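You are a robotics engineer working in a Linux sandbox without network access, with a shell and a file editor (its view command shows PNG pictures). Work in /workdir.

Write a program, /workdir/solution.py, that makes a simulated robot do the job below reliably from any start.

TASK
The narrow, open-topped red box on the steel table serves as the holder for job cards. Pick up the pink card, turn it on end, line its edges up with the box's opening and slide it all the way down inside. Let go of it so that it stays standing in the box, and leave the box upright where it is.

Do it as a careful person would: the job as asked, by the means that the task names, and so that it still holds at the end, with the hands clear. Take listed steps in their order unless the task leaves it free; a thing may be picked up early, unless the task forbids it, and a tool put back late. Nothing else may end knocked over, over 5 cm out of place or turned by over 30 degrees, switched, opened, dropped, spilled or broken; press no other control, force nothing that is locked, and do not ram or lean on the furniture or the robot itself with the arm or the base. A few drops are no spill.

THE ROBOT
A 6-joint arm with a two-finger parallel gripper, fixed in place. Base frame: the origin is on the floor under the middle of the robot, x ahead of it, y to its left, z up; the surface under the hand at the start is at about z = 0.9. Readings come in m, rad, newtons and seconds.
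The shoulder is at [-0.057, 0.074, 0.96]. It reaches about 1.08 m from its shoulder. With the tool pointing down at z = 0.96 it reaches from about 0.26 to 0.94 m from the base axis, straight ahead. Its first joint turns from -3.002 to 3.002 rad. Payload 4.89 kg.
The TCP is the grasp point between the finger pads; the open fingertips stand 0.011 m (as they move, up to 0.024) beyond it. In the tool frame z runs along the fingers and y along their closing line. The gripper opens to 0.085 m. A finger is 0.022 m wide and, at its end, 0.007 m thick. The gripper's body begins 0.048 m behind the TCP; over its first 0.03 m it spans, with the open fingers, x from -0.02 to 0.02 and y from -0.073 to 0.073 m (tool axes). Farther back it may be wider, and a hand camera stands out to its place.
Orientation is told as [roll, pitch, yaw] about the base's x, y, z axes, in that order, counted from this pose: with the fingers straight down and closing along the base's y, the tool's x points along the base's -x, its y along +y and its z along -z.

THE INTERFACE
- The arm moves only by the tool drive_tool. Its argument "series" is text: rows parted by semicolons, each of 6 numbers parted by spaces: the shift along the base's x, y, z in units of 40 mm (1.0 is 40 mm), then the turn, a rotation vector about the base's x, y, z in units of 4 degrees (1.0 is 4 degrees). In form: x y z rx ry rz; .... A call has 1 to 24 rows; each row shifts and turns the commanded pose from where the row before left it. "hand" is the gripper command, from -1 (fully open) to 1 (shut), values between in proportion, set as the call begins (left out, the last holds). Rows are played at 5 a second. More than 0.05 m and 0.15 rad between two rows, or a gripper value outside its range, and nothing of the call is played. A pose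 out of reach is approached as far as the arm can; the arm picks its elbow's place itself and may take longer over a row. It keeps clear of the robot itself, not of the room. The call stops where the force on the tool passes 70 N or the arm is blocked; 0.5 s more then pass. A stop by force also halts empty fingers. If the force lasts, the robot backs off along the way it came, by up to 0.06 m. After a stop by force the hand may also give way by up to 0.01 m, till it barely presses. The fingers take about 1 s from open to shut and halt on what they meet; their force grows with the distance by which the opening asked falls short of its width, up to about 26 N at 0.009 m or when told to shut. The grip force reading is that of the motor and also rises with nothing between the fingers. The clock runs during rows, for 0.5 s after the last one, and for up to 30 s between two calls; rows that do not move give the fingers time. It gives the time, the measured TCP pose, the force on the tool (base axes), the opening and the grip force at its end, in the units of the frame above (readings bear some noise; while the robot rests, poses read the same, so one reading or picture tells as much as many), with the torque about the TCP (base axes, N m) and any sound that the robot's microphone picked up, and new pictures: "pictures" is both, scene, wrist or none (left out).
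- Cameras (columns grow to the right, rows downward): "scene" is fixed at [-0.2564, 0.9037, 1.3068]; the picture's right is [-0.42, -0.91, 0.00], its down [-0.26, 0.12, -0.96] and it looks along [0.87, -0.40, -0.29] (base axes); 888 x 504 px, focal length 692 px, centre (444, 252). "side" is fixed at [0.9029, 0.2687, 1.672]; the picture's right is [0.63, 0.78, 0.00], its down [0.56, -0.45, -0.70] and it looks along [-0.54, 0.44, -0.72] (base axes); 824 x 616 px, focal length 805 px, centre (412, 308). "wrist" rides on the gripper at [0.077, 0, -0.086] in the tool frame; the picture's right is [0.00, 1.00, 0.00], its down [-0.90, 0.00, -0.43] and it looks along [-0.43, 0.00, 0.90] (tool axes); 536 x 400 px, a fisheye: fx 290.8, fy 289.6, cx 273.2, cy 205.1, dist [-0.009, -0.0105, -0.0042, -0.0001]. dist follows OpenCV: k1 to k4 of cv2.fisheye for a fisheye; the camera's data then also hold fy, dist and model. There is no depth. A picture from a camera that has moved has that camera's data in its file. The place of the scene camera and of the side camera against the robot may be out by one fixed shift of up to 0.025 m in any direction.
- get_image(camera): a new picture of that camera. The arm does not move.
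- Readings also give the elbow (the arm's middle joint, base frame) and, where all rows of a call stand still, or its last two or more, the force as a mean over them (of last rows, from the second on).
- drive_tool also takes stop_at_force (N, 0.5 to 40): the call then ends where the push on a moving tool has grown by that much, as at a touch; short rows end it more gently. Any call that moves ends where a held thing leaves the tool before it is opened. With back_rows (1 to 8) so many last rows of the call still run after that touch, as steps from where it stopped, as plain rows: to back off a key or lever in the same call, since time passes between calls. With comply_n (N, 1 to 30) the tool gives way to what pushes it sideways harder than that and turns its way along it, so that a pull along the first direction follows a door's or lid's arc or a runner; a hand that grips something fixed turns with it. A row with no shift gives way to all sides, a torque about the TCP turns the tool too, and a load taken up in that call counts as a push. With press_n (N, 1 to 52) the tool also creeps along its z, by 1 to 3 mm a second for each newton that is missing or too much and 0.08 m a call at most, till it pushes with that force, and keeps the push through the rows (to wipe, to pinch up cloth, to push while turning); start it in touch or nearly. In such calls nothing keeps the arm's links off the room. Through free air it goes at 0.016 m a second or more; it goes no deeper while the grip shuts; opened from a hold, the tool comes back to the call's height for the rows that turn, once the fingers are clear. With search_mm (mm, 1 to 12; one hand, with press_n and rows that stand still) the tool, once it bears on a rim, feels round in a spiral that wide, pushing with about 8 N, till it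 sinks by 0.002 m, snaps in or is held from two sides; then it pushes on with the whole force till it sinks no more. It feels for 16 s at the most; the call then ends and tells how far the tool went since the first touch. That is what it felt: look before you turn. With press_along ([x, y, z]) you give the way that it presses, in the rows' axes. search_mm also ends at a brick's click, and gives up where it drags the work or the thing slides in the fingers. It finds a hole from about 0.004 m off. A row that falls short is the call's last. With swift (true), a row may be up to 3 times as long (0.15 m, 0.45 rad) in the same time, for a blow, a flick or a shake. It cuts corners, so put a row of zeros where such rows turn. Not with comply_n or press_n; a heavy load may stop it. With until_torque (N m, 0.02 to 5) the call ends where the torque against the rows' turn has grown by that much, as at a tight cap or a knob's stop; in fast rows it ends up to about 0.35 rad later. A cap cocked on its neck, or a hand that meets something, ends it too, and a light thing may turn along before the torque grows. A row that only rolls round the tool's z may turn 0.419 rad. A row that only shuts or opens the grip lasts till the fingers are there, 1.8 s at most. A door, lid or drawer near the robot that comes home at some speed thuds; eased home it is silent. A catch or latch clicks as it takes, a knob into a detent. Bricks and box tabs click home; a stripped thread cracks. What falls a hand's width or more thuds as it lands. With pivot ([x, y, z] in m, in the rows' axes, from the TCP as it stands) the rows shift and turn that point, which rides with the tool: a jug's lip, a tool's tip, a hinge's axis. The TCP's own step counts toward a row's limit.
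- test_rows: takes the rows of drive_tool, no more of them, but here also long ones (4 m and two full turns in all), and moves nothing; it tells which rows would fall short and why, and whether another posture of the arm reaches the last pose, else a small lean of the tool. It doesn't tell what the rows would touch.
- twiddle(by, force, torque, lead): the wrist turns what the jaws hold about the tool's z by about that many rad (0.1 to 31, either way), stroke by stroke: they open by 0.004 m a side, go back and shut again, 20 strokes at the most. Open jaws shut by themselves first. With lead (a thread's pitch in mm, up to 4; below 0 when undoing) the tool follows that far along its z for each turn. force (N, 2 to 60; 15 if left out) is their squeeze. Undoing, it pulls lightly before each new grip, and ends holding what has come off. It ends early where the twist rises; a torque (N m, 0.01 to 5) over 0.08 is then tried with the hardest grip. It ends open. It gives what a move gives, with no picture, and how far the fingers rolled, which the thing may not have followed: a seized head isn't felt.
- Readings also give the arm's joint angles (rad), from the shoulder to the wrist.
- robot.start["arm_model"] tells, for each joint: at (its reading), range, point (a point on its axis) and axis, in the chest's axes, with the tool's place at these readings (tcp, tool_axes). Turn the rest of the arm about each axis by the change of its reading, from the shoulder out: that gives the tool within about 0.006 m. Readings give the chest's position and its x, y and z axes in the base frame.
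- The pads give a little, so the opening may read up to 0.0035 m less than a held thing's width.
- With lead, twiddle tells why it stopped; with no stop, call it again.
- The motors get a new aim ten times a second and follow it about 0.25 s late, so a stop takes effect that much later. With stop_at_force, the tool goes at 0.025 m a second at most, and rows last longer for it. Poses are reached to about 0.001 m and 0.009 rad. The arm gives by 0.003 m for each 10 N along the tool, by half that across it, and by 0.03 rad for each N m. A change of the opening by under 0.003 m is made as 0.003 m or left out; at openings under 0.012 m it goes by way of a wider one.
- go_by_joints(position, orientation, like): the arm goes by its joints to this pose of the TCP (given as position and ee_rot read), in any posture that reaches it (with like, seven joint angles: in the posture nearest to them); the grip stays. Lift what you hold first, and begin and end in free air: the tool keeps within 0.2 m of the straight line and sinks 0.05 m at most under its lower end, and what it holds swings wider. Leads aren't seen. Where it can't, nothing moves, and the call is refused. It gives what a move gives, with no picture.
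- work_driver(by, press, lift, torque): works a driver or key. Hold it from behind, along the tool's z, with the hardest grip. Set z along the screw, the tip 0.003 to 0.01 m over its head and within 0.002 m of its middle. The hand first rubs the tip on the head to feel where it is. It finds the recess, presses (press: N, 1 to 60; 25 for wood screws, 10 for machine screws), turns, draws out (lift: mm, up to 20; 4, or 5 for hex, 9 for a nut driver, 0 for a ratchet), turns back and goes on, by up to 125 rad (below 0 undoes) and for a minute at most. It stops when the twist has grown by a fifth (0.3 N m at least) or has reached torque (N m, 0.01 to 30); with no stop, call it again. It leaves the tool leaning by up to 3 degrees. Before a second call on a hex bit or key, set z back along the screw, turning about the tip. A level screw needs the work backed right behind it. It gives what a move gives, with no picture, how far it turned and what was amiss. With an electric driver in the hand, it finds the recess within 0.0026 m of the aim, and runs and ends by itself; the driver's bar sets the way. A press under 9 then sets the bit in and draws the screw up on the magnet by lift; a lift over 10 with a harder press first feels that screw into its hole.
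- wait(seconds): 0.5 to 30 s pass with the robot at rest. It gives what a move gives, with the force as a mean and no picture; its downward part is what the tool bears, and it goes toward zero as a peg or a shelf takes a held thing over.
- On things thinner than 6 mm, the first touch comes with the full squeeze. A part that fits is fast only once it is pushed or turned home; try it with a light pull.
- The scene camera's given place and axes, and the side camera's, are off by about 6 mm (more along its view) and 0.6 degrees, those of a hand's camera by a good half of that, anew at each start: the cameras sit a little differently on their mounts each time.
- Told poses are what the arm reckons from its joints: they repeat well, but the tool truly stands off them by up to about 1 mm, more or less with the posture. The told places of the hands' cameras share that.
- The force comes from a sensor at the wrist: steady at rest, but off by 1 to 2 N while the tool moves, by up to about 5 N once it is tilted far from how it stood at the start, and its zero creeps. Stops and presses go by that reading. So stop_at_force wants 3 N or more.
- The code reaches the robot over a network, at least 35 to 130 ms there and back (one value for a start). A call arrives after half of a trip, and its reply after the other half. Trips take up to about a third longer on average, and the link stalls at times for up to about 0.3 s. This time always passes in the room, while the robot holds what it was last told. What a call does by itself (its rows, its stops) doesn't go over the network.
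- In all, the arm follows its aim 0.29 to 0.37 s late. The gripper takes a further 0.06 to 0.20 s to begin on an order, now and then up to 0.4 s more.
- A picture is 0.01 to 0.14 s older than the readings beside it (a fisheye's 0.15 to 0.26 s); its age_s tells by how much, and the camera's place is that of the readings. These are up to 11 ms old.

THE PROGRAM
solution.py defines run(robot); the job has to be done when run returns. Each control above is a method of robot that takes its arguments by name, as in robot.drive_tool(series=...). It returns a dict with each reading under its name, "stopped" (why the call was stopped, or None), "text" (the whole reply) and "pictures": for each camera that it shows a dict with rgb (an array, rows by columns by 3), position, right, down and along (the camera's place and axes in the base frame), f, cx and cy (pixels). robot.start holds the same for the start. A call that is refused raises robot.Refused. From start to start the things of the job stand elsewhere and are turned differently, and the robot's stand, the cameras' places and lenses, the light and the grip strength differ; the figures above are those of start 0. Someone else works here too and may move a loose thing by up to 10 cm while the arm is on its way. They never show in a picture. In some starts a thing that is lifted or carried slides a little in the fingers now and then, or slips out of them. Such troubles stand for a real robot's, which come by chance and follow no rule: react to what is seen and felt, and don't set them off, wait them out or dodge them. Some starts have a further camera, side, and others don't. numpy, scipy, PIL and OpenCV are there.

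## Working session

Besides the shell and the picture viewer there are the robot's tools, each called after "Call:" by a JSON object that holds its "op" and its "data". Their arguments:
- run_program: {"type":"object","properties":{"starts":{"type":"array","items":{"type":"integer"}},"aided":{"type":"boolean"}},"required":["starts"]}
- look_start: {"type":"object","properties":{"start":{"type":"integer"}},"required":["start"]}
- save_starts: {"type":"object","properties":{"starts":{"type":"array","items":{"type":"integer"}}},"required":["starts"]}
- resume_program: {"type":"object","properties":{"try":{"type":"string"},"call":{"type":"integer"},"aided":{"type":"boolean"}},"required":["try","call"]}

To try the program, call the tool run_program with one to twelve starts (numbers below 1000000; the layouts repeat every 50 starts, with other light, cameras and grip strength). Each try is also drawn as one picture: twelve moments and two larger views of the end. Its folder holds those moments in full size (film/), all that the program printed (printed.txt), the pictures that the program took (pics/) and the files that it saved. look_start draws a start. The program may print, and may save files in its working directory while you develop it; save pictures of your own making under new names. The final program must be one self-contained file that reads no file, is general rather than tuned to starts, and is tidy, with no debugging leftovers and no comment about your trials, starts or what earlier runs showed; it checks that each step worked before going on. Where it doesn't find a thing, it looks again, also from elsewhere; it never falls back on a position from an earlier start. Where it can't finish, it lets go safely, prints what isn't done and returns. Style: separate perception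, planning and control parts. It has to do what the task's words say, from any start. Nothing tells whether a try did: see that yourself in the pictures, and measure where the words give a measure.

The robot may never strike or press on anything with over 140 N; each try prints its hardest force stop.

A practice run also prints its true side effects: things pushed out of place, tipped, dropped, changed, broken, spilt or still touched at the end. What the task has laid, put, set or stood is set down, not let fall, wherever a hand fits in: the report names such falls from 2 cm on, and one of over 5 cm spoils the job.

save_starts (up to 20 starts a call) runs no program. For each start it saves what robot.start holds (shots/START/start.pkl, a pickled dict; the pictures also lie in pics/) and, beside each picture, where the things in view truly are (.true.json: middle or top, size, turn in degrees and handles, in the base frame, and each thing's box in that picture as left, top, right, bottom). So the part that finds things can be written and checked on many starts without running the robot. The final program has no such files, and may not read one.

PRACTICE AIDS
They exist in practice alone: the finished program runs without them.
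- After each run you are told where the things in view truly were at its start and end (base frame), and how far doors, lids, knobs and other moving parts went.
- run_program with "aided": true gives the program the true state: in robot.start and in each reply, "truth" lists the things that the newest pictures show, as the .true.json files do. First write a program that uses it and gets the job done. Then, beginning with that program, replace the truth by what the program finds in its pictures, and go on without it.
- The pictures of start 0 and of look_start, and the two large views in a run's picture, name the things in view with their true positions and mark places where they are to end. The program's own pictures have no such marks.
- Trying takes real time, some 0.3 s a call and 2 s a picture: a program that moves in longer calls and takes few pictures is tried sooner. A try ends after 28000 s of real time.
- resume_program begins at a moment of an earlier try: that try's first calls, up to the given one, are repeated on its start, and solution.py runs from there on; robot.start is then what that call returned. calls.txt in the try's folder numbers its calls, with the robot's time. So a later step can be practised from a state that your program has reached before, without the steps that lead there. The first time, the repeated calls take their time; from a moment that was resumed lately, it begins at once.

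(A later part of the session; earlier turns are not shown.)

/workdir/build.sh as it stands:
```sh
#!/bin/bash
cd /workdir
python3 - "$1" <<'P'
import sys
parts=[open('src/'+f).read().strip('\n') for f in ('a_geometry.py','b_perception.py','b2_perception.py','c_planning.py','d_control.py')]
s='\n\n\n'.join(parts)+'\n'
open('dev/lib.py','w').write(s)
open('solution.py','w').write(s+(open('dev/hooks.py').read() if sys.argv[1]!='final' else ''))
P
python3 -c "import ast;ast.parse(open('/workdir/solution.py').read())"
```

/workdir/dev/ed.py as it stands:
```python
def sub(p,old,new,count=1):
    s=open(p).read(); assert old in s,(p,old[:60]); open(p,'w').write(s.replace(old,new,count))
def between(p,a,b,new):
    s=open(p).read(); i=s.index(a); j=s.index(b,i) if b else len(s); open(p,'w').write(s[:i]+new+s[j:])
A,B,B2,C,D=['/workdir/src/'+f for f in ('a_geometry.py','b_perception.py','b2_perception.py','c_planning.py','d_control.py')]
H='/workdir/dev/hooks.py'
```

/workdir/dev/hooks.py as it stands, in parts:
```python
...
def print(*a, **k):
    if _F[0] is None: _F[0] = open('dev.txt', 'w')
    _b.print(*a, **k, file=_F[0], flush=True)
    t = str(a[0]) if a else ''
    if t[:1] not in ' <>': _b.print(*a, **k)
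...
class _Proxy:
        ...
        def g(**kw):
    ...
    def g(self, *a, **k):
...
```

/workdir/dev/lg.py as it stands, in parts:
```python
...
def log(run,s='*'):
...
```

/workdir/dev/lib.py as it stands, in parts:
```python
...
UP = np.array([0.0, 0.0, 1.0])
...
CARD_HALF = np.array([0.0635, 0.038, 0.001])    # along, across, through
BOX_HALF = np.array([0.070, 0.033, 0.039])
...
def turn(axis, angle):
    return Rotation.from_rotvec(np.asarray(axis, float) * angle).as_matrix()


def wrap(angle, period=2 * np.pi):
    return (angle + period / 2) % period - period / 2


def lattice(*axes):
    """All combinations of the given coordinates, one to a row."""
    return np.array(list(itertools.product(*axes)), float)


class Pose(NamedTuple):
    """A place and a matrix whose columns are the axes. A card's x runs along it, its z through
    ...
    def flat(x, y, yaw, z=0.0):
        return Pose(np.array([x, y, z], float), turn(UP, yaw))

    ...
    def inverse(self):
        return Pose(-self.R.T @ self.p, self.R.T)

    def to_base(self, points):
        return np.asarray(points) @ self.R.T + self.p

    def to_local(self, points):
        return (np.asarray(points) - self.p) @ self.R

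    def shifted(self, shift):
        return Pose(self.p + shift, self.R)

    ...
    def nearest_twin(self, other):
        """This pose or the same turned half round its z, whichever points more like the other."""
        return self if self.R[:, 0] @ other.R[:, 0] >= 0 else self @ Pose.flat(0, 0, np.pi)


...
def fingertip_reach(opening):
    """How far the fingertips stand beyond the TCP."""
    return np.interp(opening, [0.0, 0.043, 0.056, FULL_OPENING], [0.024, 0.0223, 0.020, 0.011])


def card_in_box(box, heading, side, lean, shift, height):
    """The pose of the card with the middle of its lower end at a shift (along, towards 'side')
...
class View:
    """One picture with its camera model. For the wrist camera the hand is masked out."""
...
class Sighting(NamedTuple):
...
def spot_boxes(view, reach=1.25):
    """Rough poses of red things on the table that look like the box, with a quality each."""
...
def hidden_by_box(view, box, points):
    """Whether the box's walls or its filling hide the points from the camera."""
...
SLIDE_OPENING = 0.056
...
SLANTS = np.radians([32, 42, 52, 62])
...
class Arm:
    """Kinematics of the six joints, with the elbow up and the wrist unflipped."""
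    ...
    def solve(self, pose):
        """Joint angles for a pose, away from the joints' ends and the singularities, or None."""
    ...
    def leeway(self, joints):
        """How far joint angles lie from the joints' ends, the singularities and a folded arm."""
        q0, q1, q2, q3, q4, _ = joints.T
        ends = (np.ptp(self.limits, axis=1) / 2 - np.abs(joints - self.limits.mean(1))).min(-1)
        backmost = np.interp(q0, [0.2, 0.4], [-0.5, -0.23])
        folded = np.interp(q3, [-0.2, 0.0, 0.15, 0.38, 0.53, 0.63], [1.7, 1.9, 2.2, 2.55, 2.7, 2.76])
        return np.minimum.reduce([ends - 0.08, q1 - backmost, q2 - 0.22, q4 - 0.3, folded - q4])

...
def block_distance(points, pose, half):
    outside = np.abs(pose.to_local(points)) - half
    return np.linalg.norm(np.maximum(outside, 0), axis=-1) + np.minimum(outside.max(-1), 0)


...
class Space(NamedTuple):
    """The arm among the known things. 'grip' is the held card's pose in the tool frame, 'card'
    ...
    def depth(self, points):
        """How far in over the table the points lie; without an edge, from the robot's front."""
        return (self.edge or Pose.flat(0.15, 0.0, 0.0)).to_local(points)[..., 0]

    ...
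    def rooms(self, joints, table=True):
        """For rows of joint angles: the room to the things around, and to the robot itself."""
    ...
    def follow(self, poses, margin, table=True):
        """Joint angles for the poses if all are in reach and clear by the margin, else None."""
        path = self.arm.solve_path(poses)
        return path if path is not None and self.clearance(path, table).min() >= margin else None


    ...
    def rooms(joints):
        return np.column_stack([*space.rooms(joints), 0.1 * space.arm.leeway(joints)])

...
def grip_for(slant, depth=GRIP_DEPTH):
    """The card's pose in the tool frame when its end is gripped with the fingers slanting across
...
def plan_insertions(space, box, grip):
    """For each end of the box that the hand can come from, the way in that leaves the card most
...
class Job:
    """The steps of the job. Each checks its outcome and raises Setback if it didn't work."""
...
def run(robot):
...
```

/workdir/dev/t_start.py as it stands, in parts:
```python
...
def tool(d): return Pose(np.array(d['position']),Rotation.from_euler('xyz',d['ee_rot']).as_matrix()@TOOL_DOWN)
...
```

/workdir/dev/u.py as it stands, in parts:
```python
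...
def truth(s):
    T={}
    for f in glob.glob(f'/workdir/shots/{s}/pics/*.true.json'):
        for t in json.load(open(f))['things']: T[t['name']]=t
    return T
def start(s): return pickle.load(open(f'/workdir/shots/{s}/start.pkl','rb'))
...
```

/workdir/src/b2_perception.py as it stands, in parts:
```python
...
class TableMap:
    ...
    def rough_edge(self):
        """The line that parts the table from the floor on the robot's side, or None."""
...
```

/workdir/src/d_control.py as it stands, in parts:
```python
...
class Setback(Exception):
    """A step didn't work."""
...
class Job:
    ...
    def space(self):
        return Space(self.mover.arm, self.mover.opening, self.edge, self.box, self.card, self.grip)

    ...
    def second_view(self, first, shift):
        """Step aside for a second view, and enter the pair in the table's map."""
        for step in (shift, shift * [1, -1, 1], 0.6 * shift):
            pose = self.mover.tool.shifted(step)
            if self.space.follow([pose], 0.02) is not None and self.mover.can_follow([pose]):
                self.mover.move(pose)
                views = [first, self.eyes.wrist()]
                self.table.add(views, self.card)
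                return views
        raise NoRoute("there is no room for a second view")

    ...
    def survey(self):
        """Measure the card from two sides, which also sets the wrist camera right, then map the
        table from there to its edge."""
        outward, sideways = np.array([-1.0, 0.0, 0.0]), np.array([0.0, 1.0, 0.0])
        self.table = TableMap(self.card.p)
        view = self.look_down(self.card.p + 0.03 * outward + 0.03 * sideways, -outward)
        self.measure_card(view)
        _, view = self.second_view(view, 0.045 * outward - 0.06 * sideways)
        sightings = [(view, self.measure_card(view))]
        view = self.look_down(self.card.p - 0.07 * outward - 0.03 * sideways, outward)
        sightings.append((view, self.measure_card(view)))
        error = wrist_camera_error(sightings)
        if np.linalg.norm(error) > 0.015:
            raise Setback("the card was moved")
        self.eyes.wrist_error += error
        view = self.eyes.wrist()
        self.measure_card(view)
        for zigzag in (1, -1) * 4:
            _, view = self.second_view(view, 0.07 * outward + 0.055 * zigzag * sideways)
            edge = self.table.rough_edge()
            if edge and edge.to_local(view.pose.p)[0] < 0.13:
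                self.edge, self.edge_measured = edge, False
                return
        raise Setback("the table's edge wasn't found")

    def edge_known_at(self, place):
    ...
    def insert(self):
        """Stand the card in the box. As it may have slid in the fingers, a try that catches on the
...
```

View /tmp/a.png

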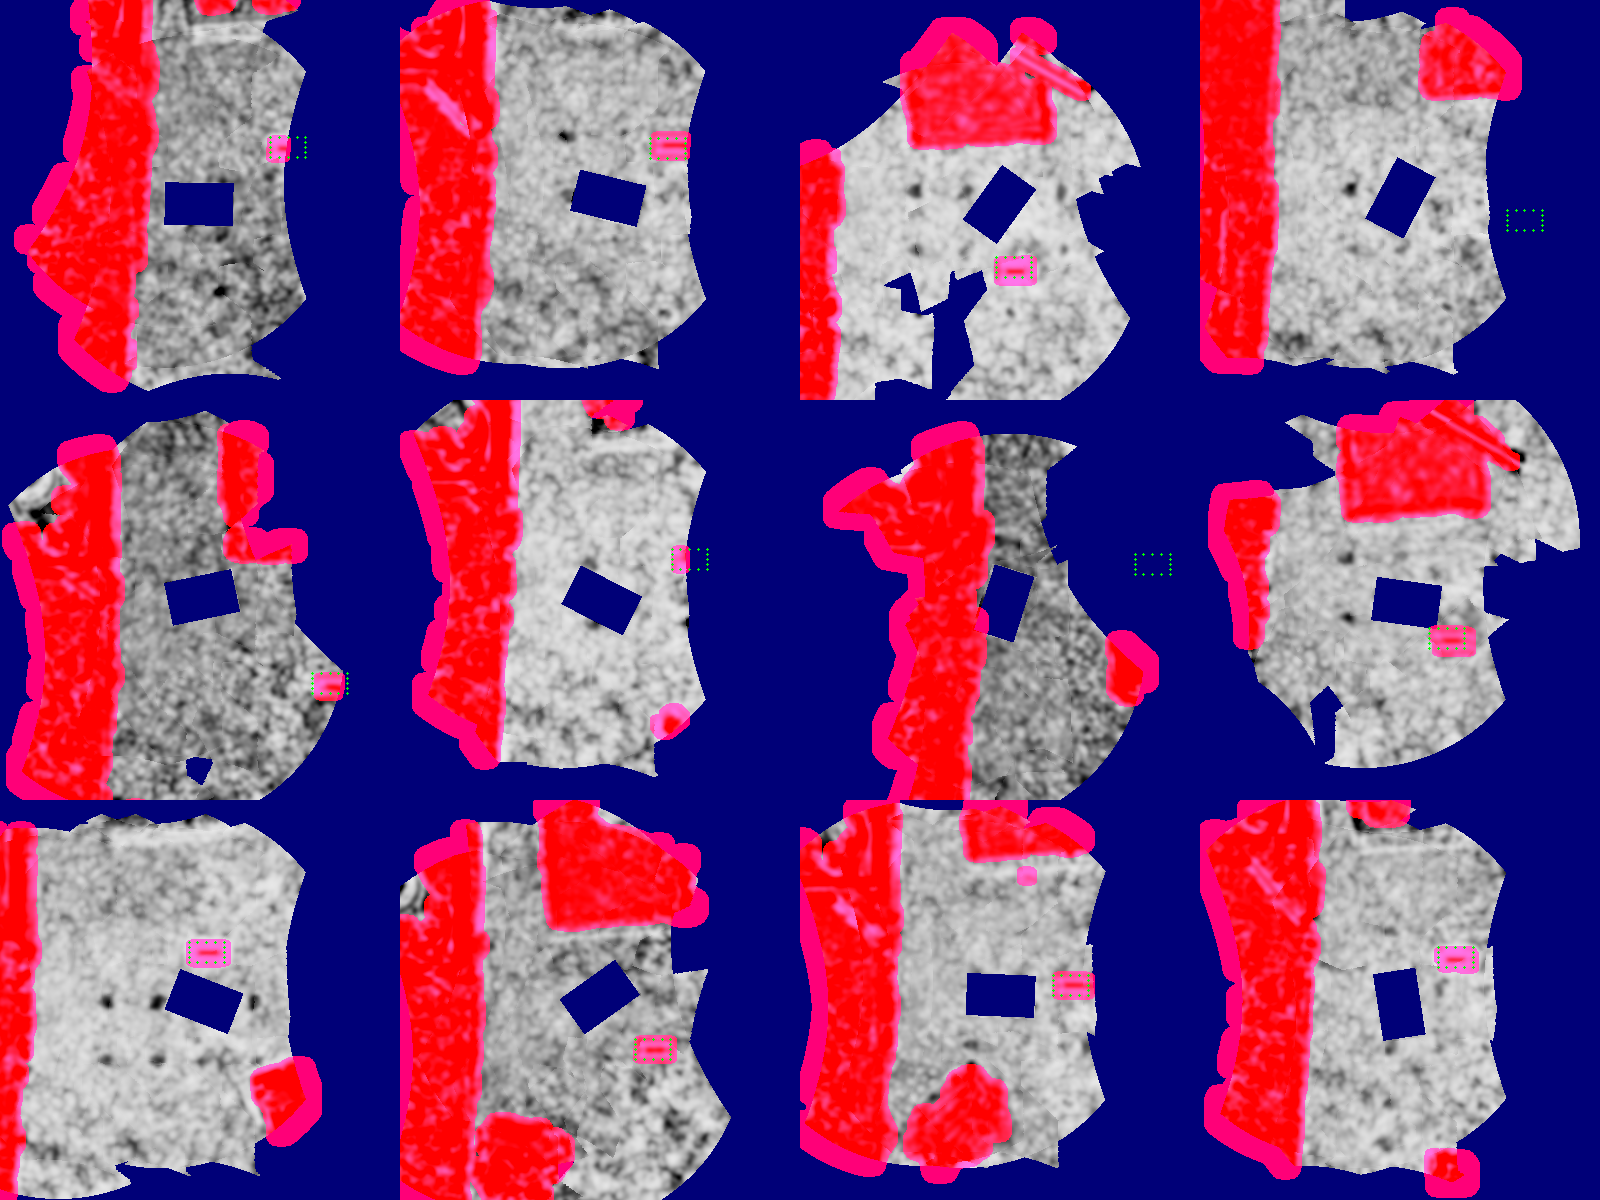

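Call:
{"op": "run_program", "data": {"starts": [116,117,120,121,122,123,124,125,127,128], "aided": true}}

```text
start 116: the program ran to its end; ended at 154 s after 111 calls; force stops 0; side effects: none; picture: runs/031_start116/film.png
truly, at the start (base frame, m): job card middle [0.353, 0.543, 0.901], turned 0.0 degrees; vernier caliper middle [0.534, 0.008, 0.92], turned 29.0 degrees; steel setting plate middle [0.448, 0.027, 0.909], turned -4.0 degrees; caliper slide middle [0.432, -0.039, 0.923], slid to 0.0 (shut 0.0, open 0.14); type plate middle [0.531, 0.43, 0.902], turned 0.0 degrees
truly, at the end (base frame, m): job card middle [0.601, 0.706, 0.966], turned 2.0 degrees; tea box top [0.625, 0.709, 0.903], turned 92.0 degrees; tea box middle [0.625, 0.709, 0.939], turned 92.0 degrees; type plate middle [0.531, 0.43, 0.902], turned 0.0 degrees
truly, parts that move: caliper slide slides from 0 (shut) to 140 (open) mm: 0 at the start, 0 to 0 on the way, 0 at the end; fixture power switch turns from 0 (shut) to 90 (open) degrees: 0 at the start, 0 to 0 on the way, 0 at the end; fixture test button slides from 0 (shut) to 5 (open) mm: -0 at the start, -0 to -0 on the way, -0 at the end
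Done: the card stands in the box.
END tilt 98 [0.903, 1.029]

start 117: the program ran to its end; ended at 156 s after 104 calls; force stops 0; side effects: none; picture: runs/031_start117/film.png
truly, at the start (base frame, m): job card middle [0.435, 0.255, 0.901], turned 13.0 degrees
truly, at the end (base frame, m): job card middle [0.368, 0.577, 0.966], turned 61.0 degrees; tea box middle [0.38, 0.598, 0.939], turned -29.0 degrees; type plate middle [0.6, 0.347, 0.902], turned 0.0 degrees
truly, parts that move: caliper slide slides from 0 (shut) to 140 (open) mm: 0 at the start, 0 to 0 on the way, 0 at the end
Done: the card stands in the box.
END tilt 81 [0.903, 1.029]

start 120: the program ran to its end; ended at 163 s after 109 calls; force stops 0; side effects: none; picture: runs/031_start120/film.png
truly, at the start (base frame, m): job card middle [0.515, 0.64, 0.901], turned 123.0 degrees; tea box top [0.768, 0.613, 0.903], turned -42.0 degrees; type plate middle [0.788, 0.43, 0.902], turned 0.0 degrees; steel setting plate middle [0.706, 0.027, 0.909], turned -4.0 degrees; vernier caliper middle [0.792, 0.008, 0.92], turned 29.0 degrees; caliper slide middle [0.69, -0.039, 0.923], slid to 0.0 (shut 0.0, open 0.14); tea box middle [0.768, 0.613, 0.939], turned -42.0 degrees
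truly, at the end (base frame, m): job card middle [0.751, 0.597, 0.965], turned -132.0 degrees; tea box middle [0.768, 0.613, 0.939], turned -42.0 degrees; type plate middle [0.788, 0.43, 0.902], turned 0.0 degrees; fixture power switch middle [0.995, 0.65, 1.024], turned to 0.0 degrees (shut 0.0, open 90.0); arbor press lever middle [1.046, 0.422, 1.265], turned to -0.0 degrees (shut 0.0, open 85.0); fixture test button middle [0.995, 0.8, 1.02], slid to -0.0 (shut 0.0, open 0.005)
truly, parts that move: caliper slide slides from 0 (shut) to 140 (open) mm: 0 at the start, 0 to 0 on the way, 0 at the end; fixture power switch turns from 0 (shut) to 90 (open) degrees: 0 at the start, 0 to 0 on the way, 0 at the end; arbor press lever turns from 0 (shut) to 85 (open) degrees: -0 at the start, -0 to -0 on the way, -0 at the end; fixture test button slides from 0 (shut) to 5 (open) mm: -0 at the start, -0 to -0 on the way, -0 at the end; front toggle clamp turns from 0 (shut) to 80 (open) degrees: -0 at the start, -0 to -0 on the way, -0 at the end; arbor press ram slides from 0 (shut) to 42 (open) mm: -0 at the start, -0 to -0 on the way, -0 at the end
Done: the card stands in the box.
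END tilt 79 [0.903, 1.028]

start 121: the program ran to its end; ended at 197 s after 135 calls; force stops 0; side effects: none; picture: runs/031_start121/film.png
truly, at the start (base frame, m): job card middle [0.444, 0.564, 0.901], turned -120.0 degrees; tea box top [0.465, 0.788, 0.903], turned 56.0 degrees
truly, at the end (base frame, m): job card middle [0.444, 0.801, 0.966], turned 146.0 degrees; tea box top [0.465, 0.788, 0.903], turned 56.0 degrees; tea box middle [0.465, 0.788, 0.939], turned 56.0 degrees; type plate middle [0.65, 0.591, 0.902], turned 0.0 degrees
truly, parts that move: caliper slide slides from 0 (shut) to 140 (open) mm: 0 at the start, 0 to 0 on the way, 0 at the end
Done: the card stands in the box.
END tilt 98 [0.903, 1.029]

start 122: the program ran to its end; ended at 167 s after 108 calls; force stops 0; side effects: none; picture: runs/031_start122/film.png
truly, at the start (base frame, m): job card middle [0.46, 0.305, 0.901], turned 149.0 degrees; type plate middle [0.6, 0.252, 0.902], turned 0.0 degrees; tea box middle [0.695, 0.35, 0.939], turned -45.0 degrees
truly, at the end (base frame, m): job card middle [0.677, 0.335, 0.965], turned -135.0 degrees; tea box top [0.695, 0.35, 0.903], turned -45.0 degrees; tea box middle [0.695, 0.35, 0.939], turned -45.0 degrees; type plate middle [0.6, 0.252, 0.902], turned 0.0 degrees; arbor press lever middle [1.046, 0.422, 1.265], turned to -0.0 degrees (shut 0.0, open 85.0); arbor press ram middle [1.11, 0.37, 1.128], slid to -0.0 (shut 0.0, open 0.042)
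truly, parts that move: arbor press lever turns from 0 (shut) to 85 (open) degrees: -0 at the start, -0 to -0 on the way, -0 at the end; arbor press ram slides from 0 (shut) to 42 (open) mm: -0 at the start, -0 to -0 on the way, -0 at the end; fixture power switch turns from 0 (shut) to 90 (open) degrees: 0 at the start, 0 to 0 on the way, 0 at the end
Done: the card stands in the box.
END tilt 78 [0.903, 1.028]

start 123: the program ran to its end; ended at 149 s after 96 calls; force stops 0; side effects: none; picture: runs/031_start123/film.png
truly, at the start (base frame, m): job card middle [0.632, 0.033, 0.901], turned -95.0 degrees; caliper slide middle [0.391, -0.318, 0.923], slid to 0.0 (shut 0.0, open 0.14); vernier caliper middle [0.496, -0.358, 0.92], turned -16.0 degrees; steel setting plate middle [0.448, -0.283, 0.909], turned -49.0 degrees
truly, at the end (base frame, m): job card middle [0.823, 0.056, 0.965], turned 3.0 degrees; tea box top [0.847, 0.06, 0.903], turned -87.0 degrees; tea box middle [0.847, 0.06, 0.939], turned -87.0 degrees; type plate middle [0.791, -0.057, 0.902], turned -45.0 degrees
truly, parts that move: caliper slide slides from 0 (shut) to 140 (open) mm: 0 at the start, 0 to 0 on the way, 0 at the end; fixture power switch turns from 0 (shut) to 90 (open) degrees: 0 at the start, 0 to 0 on the way, 0 at the end
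Done: the card stands in the box.
END tilt 80 [0.903, 1.028]

start 124: the program ran to its end; ended at 183 s after 115 calls; force stops 0; side effects: none; picture: runs/031_start124/film.png
truly, at the start (base frame, m): job card middle [0.433, -0.293, 0.901], turned -66.0 degrees; tea box top [0.843, 0.158, 0.903], turned -160.0 degrees; type plate middle [0.75, -0.208, 0.902], turned 0.0 degrees; steel setting plate middle [0.667, -0.611, 0.909], turned -4.0 degrees
truly, at the end (base frame, m): job card middle [0.835, 0.181, 0.966], turned -69.0 degrees; tea box top [0.843, 0.158, 0.903], turned -160.0 degrees; tea box middle [0.843, 0.158, 0.939], turned -160.0 degrees; fixture test button middle [1.145, 0.05, 1.02], slid to -0.0 (shut 0.0, open 0.005)
truly, parts that move: caliper slide slides from 0 (shut) to 140 (open) mm: 0 at the start, 0 to 0 on the way, 0 at the end; fixture power switch turns from 0 (shut) to 90 (open) degrees: 0 at the start, 0 to 0 on the way, 0 at the end; fixture test button slides from 0 (shut) to 5 (open) mm: -0 at the start, -0 to -0 on the way, -0 at the end
Done: the card stands in the box.
END tilt 83 [0.903, 1.029]

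start 125: the program ran to its end; ended at 251 s after 162 calls; force stops 0; side effects: none; picture: runs/031_start125/film.png
truly, at the start (base frame, m): job card middle [0.405, 0.37, 0.901], turned -128.0 degrees; tea box top [0.415, 0.686, 0.903], turned -159.0 degrees; tea box middle [0.415, 0.686, 0.939], turned -159.0 degrees; type plate middle [0.65, 0.519, 0.902], turned 0.0 degrees
truly, at the end (base frame, m): job card middle [0.409, 0.71, 0.966], turned 111.0 degrees; tea box top [0.415, 0.686, 0.903], turned -159.0 degrees; tea box middle [0.415, 0.686, 0.939], turned -159.0 degrees
truly, parts that move: caliper slide slides from 0 (shut) to 140 (open) mm: 0 at the start, 0 to 0 on the way, 0 at the end
Setback: a move was stopped (stopped in row 18: the held thing left the tool; the commanded pose is now the measured one).
Done: the card stands in the box.
END tilt 99 [0.903, 1.029]

start 127: the program ran to its end; ended at 186 s after 121 calls; force stops 0; side effects: none; picture: runs/031_start127/film.png
truly, at the start (base frame, m): job card middle [0.481, 0.303, 0.901], turned 62.0 degrees; type plate middle [0.6, 0.268, 0.902], turned 0.0 degrees
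truly, at the end (base frame, m): job card middle [0.571, 0.67, 0.966], turned -66.0 degrees; tea box middle [0.569, 0.642, 0.939], turned 24.0 degrees; type plate middle [0.6, 0.268, 0.902], turned 0.0 degrees
truly, parts that move: fixture power switch turns from 0 (shut) to 90 (open) degrees: 0 at the start, 0 to 0 on the way, 0 at the end; arbor press lever turns from 0 (shut) to 85 (open) degrees: -0 at the start, -0 to -0 on the way, -0 at the end
Done: the card stands in the box.
END tilt 97 [0.903, 1.029]

start 128: the program ran to its end; ended at 83 s after 91 calls; force stops 0; side effects: none; picture: runs/031_start128/film.png
truly, at the start (base frame, m): job card middle [0.522, -0.076, 0.901], turned -26.0 degrees; tea box top [0.843, 0.175, 0.903], turned 15.0 degrees
truly, at the end (base frame, m): job card middle [0.522, -0.076, 0.901], turned -26.0 degrees; tea box top [0.843, 0.175, 0.903], turned 15.0 degrees; type plate middle [0.8, -0.234, 0.902], turned 0.0 degrees
Setback: there is no room for a second view.
Setback: there is no room for a second view.
Setback: there is no room for a second view.
Setback: there is no room for a second view.
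Setback: there is no room for a second view.
Setback: there is no room for a second view.
Setback: there is no room for a second view.
Setback: there is no room for a second view.
Setback: there is no room for a second view.
Setback: there is no room for a second view.
Not done: the card isn't seen standing in the box.
END tilt 0 [0.9, 0.902]
```

```bash
cd /workdir; head -26 runs/031_start128/dev.txt | cut -c1-220 | grep -v picture; python - <<'E'
import sys; sys.path.insert(0,'dev')
from lg import *
L,st=log(31,128); arm=Arm(st)
e=[e for e in L if 'survey' in e['step']]
for x in e[:5]:
    q=np.array(x['state']['joint angles'])[arm.moving]; print(x['n'],x['tool'].p,q.round(2),arm.leeway(q).round(2))
x=e[2]; sp=Space(arm,0.085,None,x['job']['box'],x['job']['card'])
for step in ([-.07,.055,0],[-.07,-.055,0],[-.042,.033,0],[-.07,0,0],[0,.07,0],[0,-.07,0]):
    P=x['tool'].shifted(np.array(step)); q=arm.solve(P); print(step,q if q is None else (q.round(2),sp.rooms(q)))
E
```

```text
      TRUE job card [ 0.522 -0.076  0.901] yaw -26.0 tilt 0 [0.9, 0.902] 
      TRUE tea box [0.843 0.175 0.903] yaw 15.0 tilt None None 
> attempt
>> take_from_table
>>> spot_things
<<< spot_things cpu 1.7 | card err 3.1 -7.3 mm -0.5 deg | box err 30.0 -10.6 mm 2.8 deg | edge -  | werr [0. 0.]
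>>> survey
    #6 t9.0 rows24  [0.4818, 0.0216, 1.0978] F [0.0, 0.1, 0.3] w 0.0852 0.0  
    #7 t11.2 rows7  [0.464, -0.0459, 1.0695] F [-0.2, 0.0, 1.0] w 0.0852 0.0  
<<< survey cpu 0.2 | card err 0.5 -0.2 mm -0.2 deg | box err 30.0 -10.6 mm 2.8 deg | edge -  | werr [0. 0.]
<< take_from_table cpu 1.9 | card err 0.5 -0.2 mm -0.2 deg | box err 30.0 -10.6 mm 2.8 deg | edge -  | werr [0. 0.]
< attempt cpu 1.9 | card err 0.5 -0.2 mm -0.2 deg | box err 30.0 -10.6 mm 2.8 deg | edge -  | werr [0. 0.]
Setback: there is no room for a second view.
> put_back
< put_back cpu 0.0 | card err 0.5 -0.2 mm -0.2 deg | box err 30.0 -10.6 mm 2.8 deg | edge -  | werr [0. 0.]
> clear_hand
>> let_go
    #10 t14.3 rows5  [0.4641, -0.0459, 1.1094] F [-0.1, -0.1, -0.2] w 0.0852 0.0  
<< let_go cpu 0.0 | card err 0.5 -0.2 mm -0.2 deg | box err 30.0 -10.6 mm 2.8 deg | edge -  | werr [0. 0.]
< clear_hand cpu 0.0 | card err 0.5 -0.2 mm -0.2 deg | box err 30.0 -10.6 mm 2.8 deg | edge -  | werr [0. 0.]
> attempt
>> take_from_table
9 [ 0.464  -0.0458  1.0695] [-0.52 -0.49  2.29  2.23  1.46  2.91] 0.01
18 [ 0.4613 -0.0556  1.07  ] [-0.71 -0.49  2.25  2.02  1.2   2.21] 0.01
27 [ 0.4612 -0.0569  1.0692] [-0.72 -0.49  2.25  2.02  1.2   2.21] 0.01
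36 [ 0.4621 -0.0568  1.0701] [-0.72 -0.49  2.24  2.02  1.2   2.21] 0.01
45 [ 0.462  -0.0558  1.0702] [-0.71 -0.49  2.24  2.02  1.22  2.22] 0.01
[-0.07, 0.055, 0] None
[-0.07, -0.055, 0] None
[-0.042, 0.033, 0] None
[-0.07, 0, 0] None
[0, 0.07, 0] None
[0, -0.07, 0] (array([-0.88, -0.42,  2.19,  1.97,  1.17,  2.03]), (array([0.1538]), array([0.0292])))
```

```bash
cd /workdir; python - <<'E'
import sys; sys.path.insert(0,'dev')
from ed import *
sub(D,'''        """Step aside for a second view, and enter the pair in the table's map."""
        for step in (shift, shift * [1, -1, 1], 0.6 * shift):
            pose = self.mover.tool.shifted(step)
''','''        """Step aside for a second view, as nearly by the shift as there is room for, and enter the
        pair in the table's map."""
        for angle in np.radians([0, 40, -40, 80, -80, 130, -130, 180]):
            pose = self.mover.tool.shifted(turn(UP, angle) @ shift)
''')
sub(D,'''            edge = self.table.rough_edge()
            if edge and edge.to_local(view.pose.p)[0] < 0.13:
                self.edge, self.edge_measured = edge, False
                return
        raise Setback("the table's edge wasn't found")
''','''            self.edge, self.edge_measured = self.table.rough_edge(), False
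            if self.edge and self.space.depth(view.pose.p) < 0.13:
                return
        if self.edge is None:
            raise Setback("the table's edge wasn't found")
''')
E
./build.sh dev; sed -n 1,18p dev/t_carry.py
```

```text
import sys,time,pickle,os; sys.path.insert(0,'/workdir/dev')
from lg import *
DEP=[.2,.054,.181,.051,.245,.247,.33,.348,.053,.099,.255,.103,.178,.181,.071,.046,.123,.167,.124,.265,.288,.152,.227,.2,.03,.105,.145,.24,.085,.205]
class Bare:
    def clutter_at(s,p): return np.zeros(p.shape[:-1])
def layout(s):
    d=start(s); T=truth(s); c=T['job card']; b=T.get('tea box')
    card=Pose.flat(*c['centre'][:2],np.radians(c['yaw']),0.901)
    if b: box=Pose.flat(*b.get('top',b.get('centre'))[:2],np.radians(b['yaw']),0.9)
    else: box=max((x for k in ('scene','side') for x in spot_boxes(View(d['pictures'][k]))),key=lambda x:x[1])[0]
    yaw=np.radians(-42.3 if s==23 else 2.7); edge=Pose.flat(*(card.p-DEP[s]*turn(UP,yaw)[:,0])[:2],yaw,0.9)
    m=Mover(type('R',(),{'start':d})); mount=m.tool.inverse()@View(d['pictures']['wrist']).pose
    return m,mount,card,box,edge
def desc(sp,route):
    P=[sp.arm.pose(q) for q in route]; m=type('M',(),{'tool':P[0]}); n=len(Mover._rows(m,P[1:],0.028,0.091))
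    mid=np.array([(p@sp.grip).p for p in P]); dep=sp.depth(mid)
    return 'rows %2d out %2.0f zmax %.2f dmin %.2f'%(n,n*(dep<0.08).mean(),mid[:,2].max()-0.9,dep.min())
def sim(m,mount,card,box,edge):
```

```bash
cd /workdir; cat > dev/mock.py <<'E'
"""Kinematic mock of the whole job with true perception: finds planning dead ends."""
import sys,time,os; sys.path.insert(0,'/workdir/dev')
os.environ['OMP_NUM_THREADS']=os.environ['OPENBLAS_NUM_THREADS']='1'
args=sys.argv[1:]; sys.argv=sys.argv[:1]
from lg import *
import lib
DEP=[.2,.054,.181,.051,.245,.247,.33,.348,.053,.099,.255,.103,.178,.181,.071,.046,.123,.167,.124,.265,.288,.152,.227,.2,.03,.105,.145,.24,.085,.205]
def layout(s):
    d=start(s); T=truth(s); c=T['job card']; b=T.get('tea box')
    card=Pose.flat(*c['centre'][:2],np.radians(c['yaw']),0.901)
    if b: box=Pose.flat(*b.get('top',b.get('centre'))[:2],np.radians(b['yaw']),0.9)
    else: box=max((x for k in ('scene','side') for x in spot_boxes(View(d['pictures'][k]))),key=lambda x:x[1])[0]
    yaw=np.radians(-42.3 if s==23 else 2.7); edge=Pose.flat(*(card.p-DEP[s]*turn(UP,yaw)[:,0])[:2],yaw,0.9)
    return d,card,box,edge
class W: pass
FACE=lattice(np.linspace(-1,1,9),np.linspace(-1,1,6),[0])*CARD_HALF
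def free(card): return block_distance(card.to_base(FACE),W.box.shifted(0.03*UP),BOX_HALF).min()>0.002 and W.edge.to_local(card.p)[0]>0.02
class V:
    def __init__(s,pose): s.pose=pose
def sees(view,p,lim=0.62):
    l=view.pose.to_local(p); return np.hypot(l[0],l[1])<np.tan(lim)*l[2]
class TM:
    def __init__(s,m): s.ok=False
    def add(s,views,card): s.ok|=min(W.edge.to_local(v.pose.p)[0] for v in views)<0.2
    def rough_edge(s): return W.edge if s.ok else None
    def clutter_at(s,p): return np.zeros(p.shape[:-1])
class M(lib.Mover):
    def _play(s,rows,**o):
        for r in rows:
            new=Pose(s.tool.p+0.04*r[:3],turn(r[3:],np.radians(4))@s.tool.R)
            if 'press_n' in o and W.pressed:
                W.card=new@s.tool.inverse()@W.card
            tip=new.p[2]+fingertip_reach(s.opening)*new.R[2,2]
            if 'stop_at_force' in o and s.opening==SLIDE_OPENING and tip<0.902+0.011*np.hypot(*new.R[:2,2]): W.pressed=True; return 'touch'
            if 'stop_at_force' in o and W.held is not None and (new@W.held).to_base(FACE)[:,2].min()<0.902 and r[2]<0: return 'touch'
            s.tool=new; W.rows+=1
            if W.held is not None and 'stop_at_force' not in o:
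                W.card=new@W.held; W.carried+=1
                if W.carried==W.drop_at:
                    for _ in range(50):
                        c=Pose.flat(*(W.card.p[:2]+W.rng.normal(0,0.05,2)),W.rng.uniform(0,6.3),0.901)
                        if free(c): W.card,W.held,s.width=c,None,0.0; s._j(); return 'left'
        if 'hand' in o:
            s.width=s.opening
            if s.opening==0 and np.linalg.norm(W.card.p-s.tool.p)<0.07: W.held=s.tool.inverse()@W.card; s.width=0.0024
            elif W.held is not None: W.card=s.tool@W.held; W.held=None
        s._j()
    def _j(s):
        lw=s.arm.leeway; s.arm.leeway=lambda q:1; q=s.arm.solve(s.tool); del s.arm.leeway
        q[5]=s.joints[5]+wrap(q[5]-s.joints[5]) if False else q[5]; s.joints=q
    def can_follow(s,p): return True
    def rest(s): pass
    def lift_off(s): W.pressed=False; super().lift_off()
class E(lib.Eyes):
    def wrist(s): return V(s.mover.tool@s.mount)
    def fixed(s): return [None]
def face(): return Sighting(Pose.flat(*W.card.p[:2],W.card.yaw,0.902),1,1,1)
lib.Mover,lib.Eyes,lib.TableMap=M,E,TM
lib.find_card=lambda v,pl,r: face() if W.card.p[2]<0.91 and (v is None or sees(v,W.card.p)) else None
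lib.fit_card=lambda v,g: face()._replace(pose=face().pose.nearest_twin(g)) if np.linalg.norm(g.p-W.card.p)<0.02 and hidden_by_box(v,W.box,W.card.to_base(FACE)).mean()<0.15 else None
lib.spot_boxes=lambda v:[(W.box,1)]
lib.mask_box=lambda v,b:None
lib.fit_edge=lambda v,g,c: W.edge@Pose.flat(0,W.edge.to_local(v[1].pose.p)[1],0)
lib.wrist_camera_error=lambda s:np.zeros(3)
lib.find_box=lambda v,n:W.box
lib.fit_box=lambda v,g,support:W.box
lib.refit_box=lambda v,g:W.box
lib.match_box=lambda v,n,r:(W.box,1)
lib.find_card_at_box=lambda v,b: W.card if np.linalg.norm(W.card.p-b.p)<0.15 else None
LAY={}
def trial(seed,verbose=False):
    s=seed%30; rng=W.rng=np.random.default_rng(seed)
    if s not in LAY: LAY[s]=layout(s)
    d,card,box,W.edge=LAY[s]; W.card,W.box=card,box
    while seed>=30:
        W.box=Pose.flat(*(box.p[:2]+rng.uniform(-.06,.06,2)),rng.uniform(0,6.3),0.9)
        W.card=Pose.flat(*(card.p[:2]+rng.uniform(-.09,.09,2)),rng.uniform(0,6.3),0.901)
        if free(W.card) and np.linalg.norm(W.card.p-W.box.p)>0.16 and W.edge.to_local(W.box.p)[0]>0.08: break
    c0=W.card; W.held=None; W.pressed=False; W.rows=W.carried=0; W.drop_at=rng.integers(12,60) if seed>=30 else -1
    out=[]; lib.print=lambda t: out.append(t); t0=time.process_time()
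    n=[0]; sl=lib.Job.slide
    def slide(self,plan):
        n[0]+=1
        if verbose: print('slide',self.pick and self.pick.card.p.round(2),[(*c.p[:2].round(3).tolist(),round(np.degrees(c.yaw))) for c in plan.cards],round(np.degrees(plan.hold.yaw)))
        return sl(self,plan)
    lib.Job.slide=slide
    lib.run(type('R',(),{'start':d,'Refused':KeyError})); lib.Job.slide=sl
    msgs=[m[9:45] for m in out[:-1] if 'left' not in m]
    bad=msgs or 'Not' in out[-1] or n[0]>4
    if bad or verbose: print(seed,'lay',s,out[-1][:8],'slides',n[0],'rows',W.rows,'cpu %.0f'%(time.process_time()-t0),{m:msgs.count(m) for m in msgs},'card',c0.p[:2].round(2),'now',W.card.p.round(2),'%.0f'%np.degrees(W.card.yaw),'box',W.box.p[:2].round(2),'%.0f'%np.degrees(W.box.yaw),'edge %.2f'%(W.edge.p@W.edge.R[:,0]),flush=True)
    return bad
if __name__=='__main__':
    seeds=list(eval(args[0])); print(sum(bool(trial(k,len(args)>1)) for k in seeds),'noted of',len(seeds))
E
(timeout 560 python dev/mock.py "range(0,60,2)" > /tmp/m0.txt 2>&1 & timeout 560 python dev/mock.py "range(1,60,2)" > /tmp/m1.txt 2>&1; wait); cat /tmp/m0.txt /tmp/m1.txt | cut -c1-260 | tail -30
```

```text
0 noted of 30
51 lay 21 Not done slides 1 rows 1129 cpu 15 {"no way to the table's edge was found": 9} card [0.39 0.62] now [0.53 0.9  0.9 ] -5 box [0.52 0.76] 92 edge 0.32
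59 lay 29 Not done slides 73 rows 6780 cpu 137 {"the card didn't come to lie over the": 9} card [0.44 0.38] now [0.28 0.68 0.9 ] -128 box [0.38 0.67] 42 edge 0.28
2 noted of 30
```

```bash
cd /workdir; (timeout 500 python dev/mock.py "range(60,120)" > /tmp/m0.txt 2>&1 &) ; sed -i 's/    out=\[\]; lib.print/    lib.ATTEMPTS=3; out=[]; lib.print/' dev/mock.py; timeout 300 python dev/mock.py "[59]" v | cut -c1-230 | head -8;  timeout 500 python dev/mock.py "range(120,170)" | cut -c1-260; cat /tmp/m0.txt | cut -c1-260
```

```text
slide [0.27 0.37 0.9 ] [(0.438, 0.383, 58), (0.438, 0.383, 58), (0.318, 0.377, -1), (0.318, 0.377, -1), (0.274, 0.375, -1)] 180
slide None [(0.281, 0.68, 52), (0.339, 0.819, 52)] -90
slide None [(0.281, 0.68, 52), (0.339, 0.819, 52)] -90
slide None [(0.281, 0.68, 52), (0.339, 0.819, 52)] -90
slide None [(0.281, 0.68, 52), (0.339, 0.819, 52)] -90
slide None [(0.281, 0.68, 52), (0.339, 0.819, 52)] -90
slide None [(0.281, 0.68, 52), (0.339, 0.819, 52)] -90
slide None [(0.281, 0.68, 52), (0.339, 0.819, 52)] -90
132 lay 12 Done: th slides 2 rows 787 cpu 13 {"the card isn't seen standing in the ": 1} card [0.49 0.32] now [0.51 0.75 0.97] 179 box [0.53 0.75] -91 edge 0.26
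169 lay 19 Not done slides 24 rows 1913 cpu 6 {"the card didn't come to lie over the": 3} card [0.55 0.4 ] now [0.55 0.4  0.9 ] 74 box [0.42 0.94] 166 edge 0.27
2 noted of 50
71 lay 11 Not done slides 17 rows 1631 cpu 81 {"the card isn't seen standing in the ": 1, "the card didn't come to lie over the": 2} card [0.37 0.33] now [0.39 0.75 0.9 ] -114 box [0.38 0.56] -85 edge 0.26
78 lay 18 Not done slides 24 rows 1576 cpu 6 {"the card didn't come to lie over the": 3} card [0.45 0.42] now [0.45 0.42 0.9 ] -154 box [0.63 0.93] -173 edge 0.28
101 lay 11 Done: th slides 5 rows 892 cpu 15 {} card [0.36 0.34] now [0.45 0.53 0.97] 13 box [0.46 0.54] -77 edge 0.26
```

```bash
cd /workdir; cat > dev/t_reach.py <<'E'
import sys; sys.path.insert(0,'/workdir/dev')
from mock import *
d,card,box,edge=layout(19); arm=Arm(d)
for s in range(30):
    _,c,b,e=layout(s); v=b.p-arm.base; r=np.hypot(*v[:2])
    if r>0.88: print('lay',s,'r %.2f rel %.0f'%(r,np.degrees(wrap(b.yaw-np.arctan2(v[1],v[0]),np.pi))),end='; ')
print('\nrel  ',*['%5d'%a for a in range(-90,90,15)])
for r in (0.9,0.94,0.97,1.0,1.03,1.06,1.09):
    row=[]
    for rel in range(-90,90,15):
        b=Pose.flat(*(arm.base+r*turn(UP,0.95)[:,0])[:2],0.95+np.radians(rel),0.9); sp=Space(arm,0.0,edge,b)
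        cs=[i.cost for sl in SLANTS for i in plan_insertions(sp,b,grip_for(sl))]
        row.append('%5.1f'%min(cs) if cs else '    -')
    print('%.2f '%r,*row)
E
python dev/t_reach.py;  cat /tmp/m0.txt | cut -c1-260 | tail -n +4
```

```text
lay 0 r 1.03 rel 9; lay 2 r 1.03 rel -42; lay 3 r 0.97 rel -9; Traceback (most recent call last):
  File "/workdir/dev/t_reach.py", line 5, in <module>
    _,c,b,e=layout(s); v=b.p-arm.base; r=np.hypot(*v[:2])
            ~~~~~~^^^
  File "/workdir/dev/mock.py", line 12, in layout
    else: box=max((x for k in ('scene','side') for x in spot_boxes(View(d['pictures'][k]))),key=lambda x:x[1])[0]
              ~~~^^^^^^^^^^^^^^^^^^^^^^^^^^^^^^^^^^^^^^^^^^^^^^^^^^^^^^^^^^^^^^^^^^^^^^^^^^^^^^^^^^^^^^^^^^^^^
  File "/workdir/dev/mock.py", line 12, in <genexpr>
    else: box=max((x for k in ('scene','side') for x in spot_boxes(View(d['pictures'][k]))),key=lambda x:x[1])[0]
                                                        ~~~~~~~~~~^^^^^^^^^^^^^^^^^^^^^^^^
  File "/workdir/dev/lib.py", line 409, in spot_boxes
    found.append(match_box(view, place, 0.075))
                 ~~~~~~~~~^^^^^^^^^^^^^^^^^^^^
  File "/workdir/dev/mock.py", line 68, in <lambda>
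    lib.match_box=lambda v,n,r:(W.box,1)
                                ^^^^^
AttributeError: type object 'W' has no attribute 'box'
```

```bash
cd /workdir; sed -i 's/^class W: pass/LAY={s:layout(s) for s in range(30)}\nclass W: pass/; /^LAY={}$/d' dev/mock.py; sed -i 's/layout(19)/LAY[19]/; s/layout(s)/LAY[s]/' dev/t_reach.py; python dev/t_reach.py;  cat /tmp/m0.txt | cut -c1-260 | tail -n +4
```

```text
lay 0 r 1.03 rel 9; lay 2 r 1.03 rel -42; lay 3 r 0.97 rel -9; lay 13 r 0.89 rel 1; lay 16 r 0.91 rel 41; lay 18 r 1.05 rel 32; lay 19 r 0.98 rel 74; lay 20 r 0.94 rel -83; lay 21 r 0.89 rel -7; 
rel     -90   -75   -60   -45   -30   -15     0    15    30    45    60    75
0.90    1.7   0.6   0.0   0.0   0.0   0.0   0.0   0.0   0.0   0.0   0.2   1.0
0.94    4.8   1.4   0.4   0.0   0.0   0.0   0.0   0.0   0.0   0.0   0.7   1.9
0.97   11.4   2.6   0.8   0.1   0.0   0.0   0.0   0.0   0.0   0.0   0.9   3.6
1.00      -   9.2   2.0   0.7   0.0   0.0   0.0   0.0   0.0   0.6   1.9   9.5
1.03      -     -   4.3   1.7   0.7   0.3   0.2   0.2   0.6   1.2   3.5  10.8
1.06      -     -     -   4.3   1.9   1.4   1.3   1.4   1.5   2.8   9.6     -
1.09      -     -     -     -   5.2   3.9     -   3.5   4.0   9.8     -     -
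```

```bash
cd /workdir; cat > dev/t_reach2.py <<'E'
import sys; sys.path.insert(0,'/workdir/dev')
from mock import *
d,card,box,edge=LAY[19]; arm=Arm(d)
def span(b,h,lam):
    c=card_in_box(b,h,1,lam,(0,0),0.003); top=0.076/np.cos(lam)
    y=b.to_local(c.to_base(lattice([0.0635,0.0635-top],[-.038,.038],[0])))[:,1]; return y.min(),y.max()
b0=Pose.flat(0,0,0,0.9)
for h,lam in [(0,.2),(0,.5),(.2,.2),(.2,.35),(.3,.15),(.3,.28),(.4,.1),(.4,.2),(.5,.05),(.5,.12),(.6,0.0),(.6,.05)]:
    lo,hi=span(b0,h,lam); aside=-(lo+hi)/2; out=[]
    for rel in (-90,-75,75):
        best=(0,0)
        for sl,side,end,sg,sh in itertools.product(SLANTS,(1,-1),(0,np.pi),(1,-1),(0,.015,-.015)):
            r=max(best[0],0.9)+0.005
            while True:
                b=Pose.flat(*(arm.base+r*turn(UP,0.95)[:,0])[:2],0.95+np.radians(rel),0.9)
                P=[card_in_box(b,end+sg*h,side,l,(sh,a),z)@grip_for(sl).inverse() for l,a,z in ((lam+.15,0,.109),(lam+.1,0,.079),(lam,aside,.003))]
                if Space(arm,0.0,edge,b).follow(P,0.005) is None: break
                best=(r,np.degrees(sl)); r+=0.005
        out.append('%.3f/%d'%best)
    print('h %.1f lam %.2f span %.0f aside %.0f'%(h,lam,1000*(hi-lo),1000*aside),*out)
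E
python dev/t_reach2.py
```

```text
h 0.0 lam 0.20 span 15 aside -8 0.930/32 0.970/42 0.970/42
h 0.0 lam 0.50 span 42 aside -21 0.970/62 1.015/62 1.030/62
h 0.2 lam 0.20 span 30 aside -8 0.965/52 1.005/52 1.015/62
h 0.2 lam 0.35 span 42 aside -14 1.000/32 1.030/42 1.040/42
h 0.3 lam 0.15 span 33 aside -5 0.970/52 1.010/52 1.025/62
h 0.3 lam 0.28 span 43 aside -10 1.005/52 1.030/42 1.045/62
h 0.4 lam 0.10 span 37 aside -4 0.990/62 1.015/52 1.030/62
h 0.4 lam 0.20 span 44 aside -7 1.010/62 1.030/52 1.045/62
h 0.5 lam 0.05 span 40 aside -2 1.000/62 1.025/62 1.040/62
h 0.5 lam 0.12 span 44 aside -4 1.010/62 1.035/62 1.045/62
h 0.6 lam 0.00 span 43 aside -0 1.010/62 1.030/62 1.045/62
h 0.6 lam 0.05 span 46 aside -2 1.015/62 1.035/62 1.050/62
```

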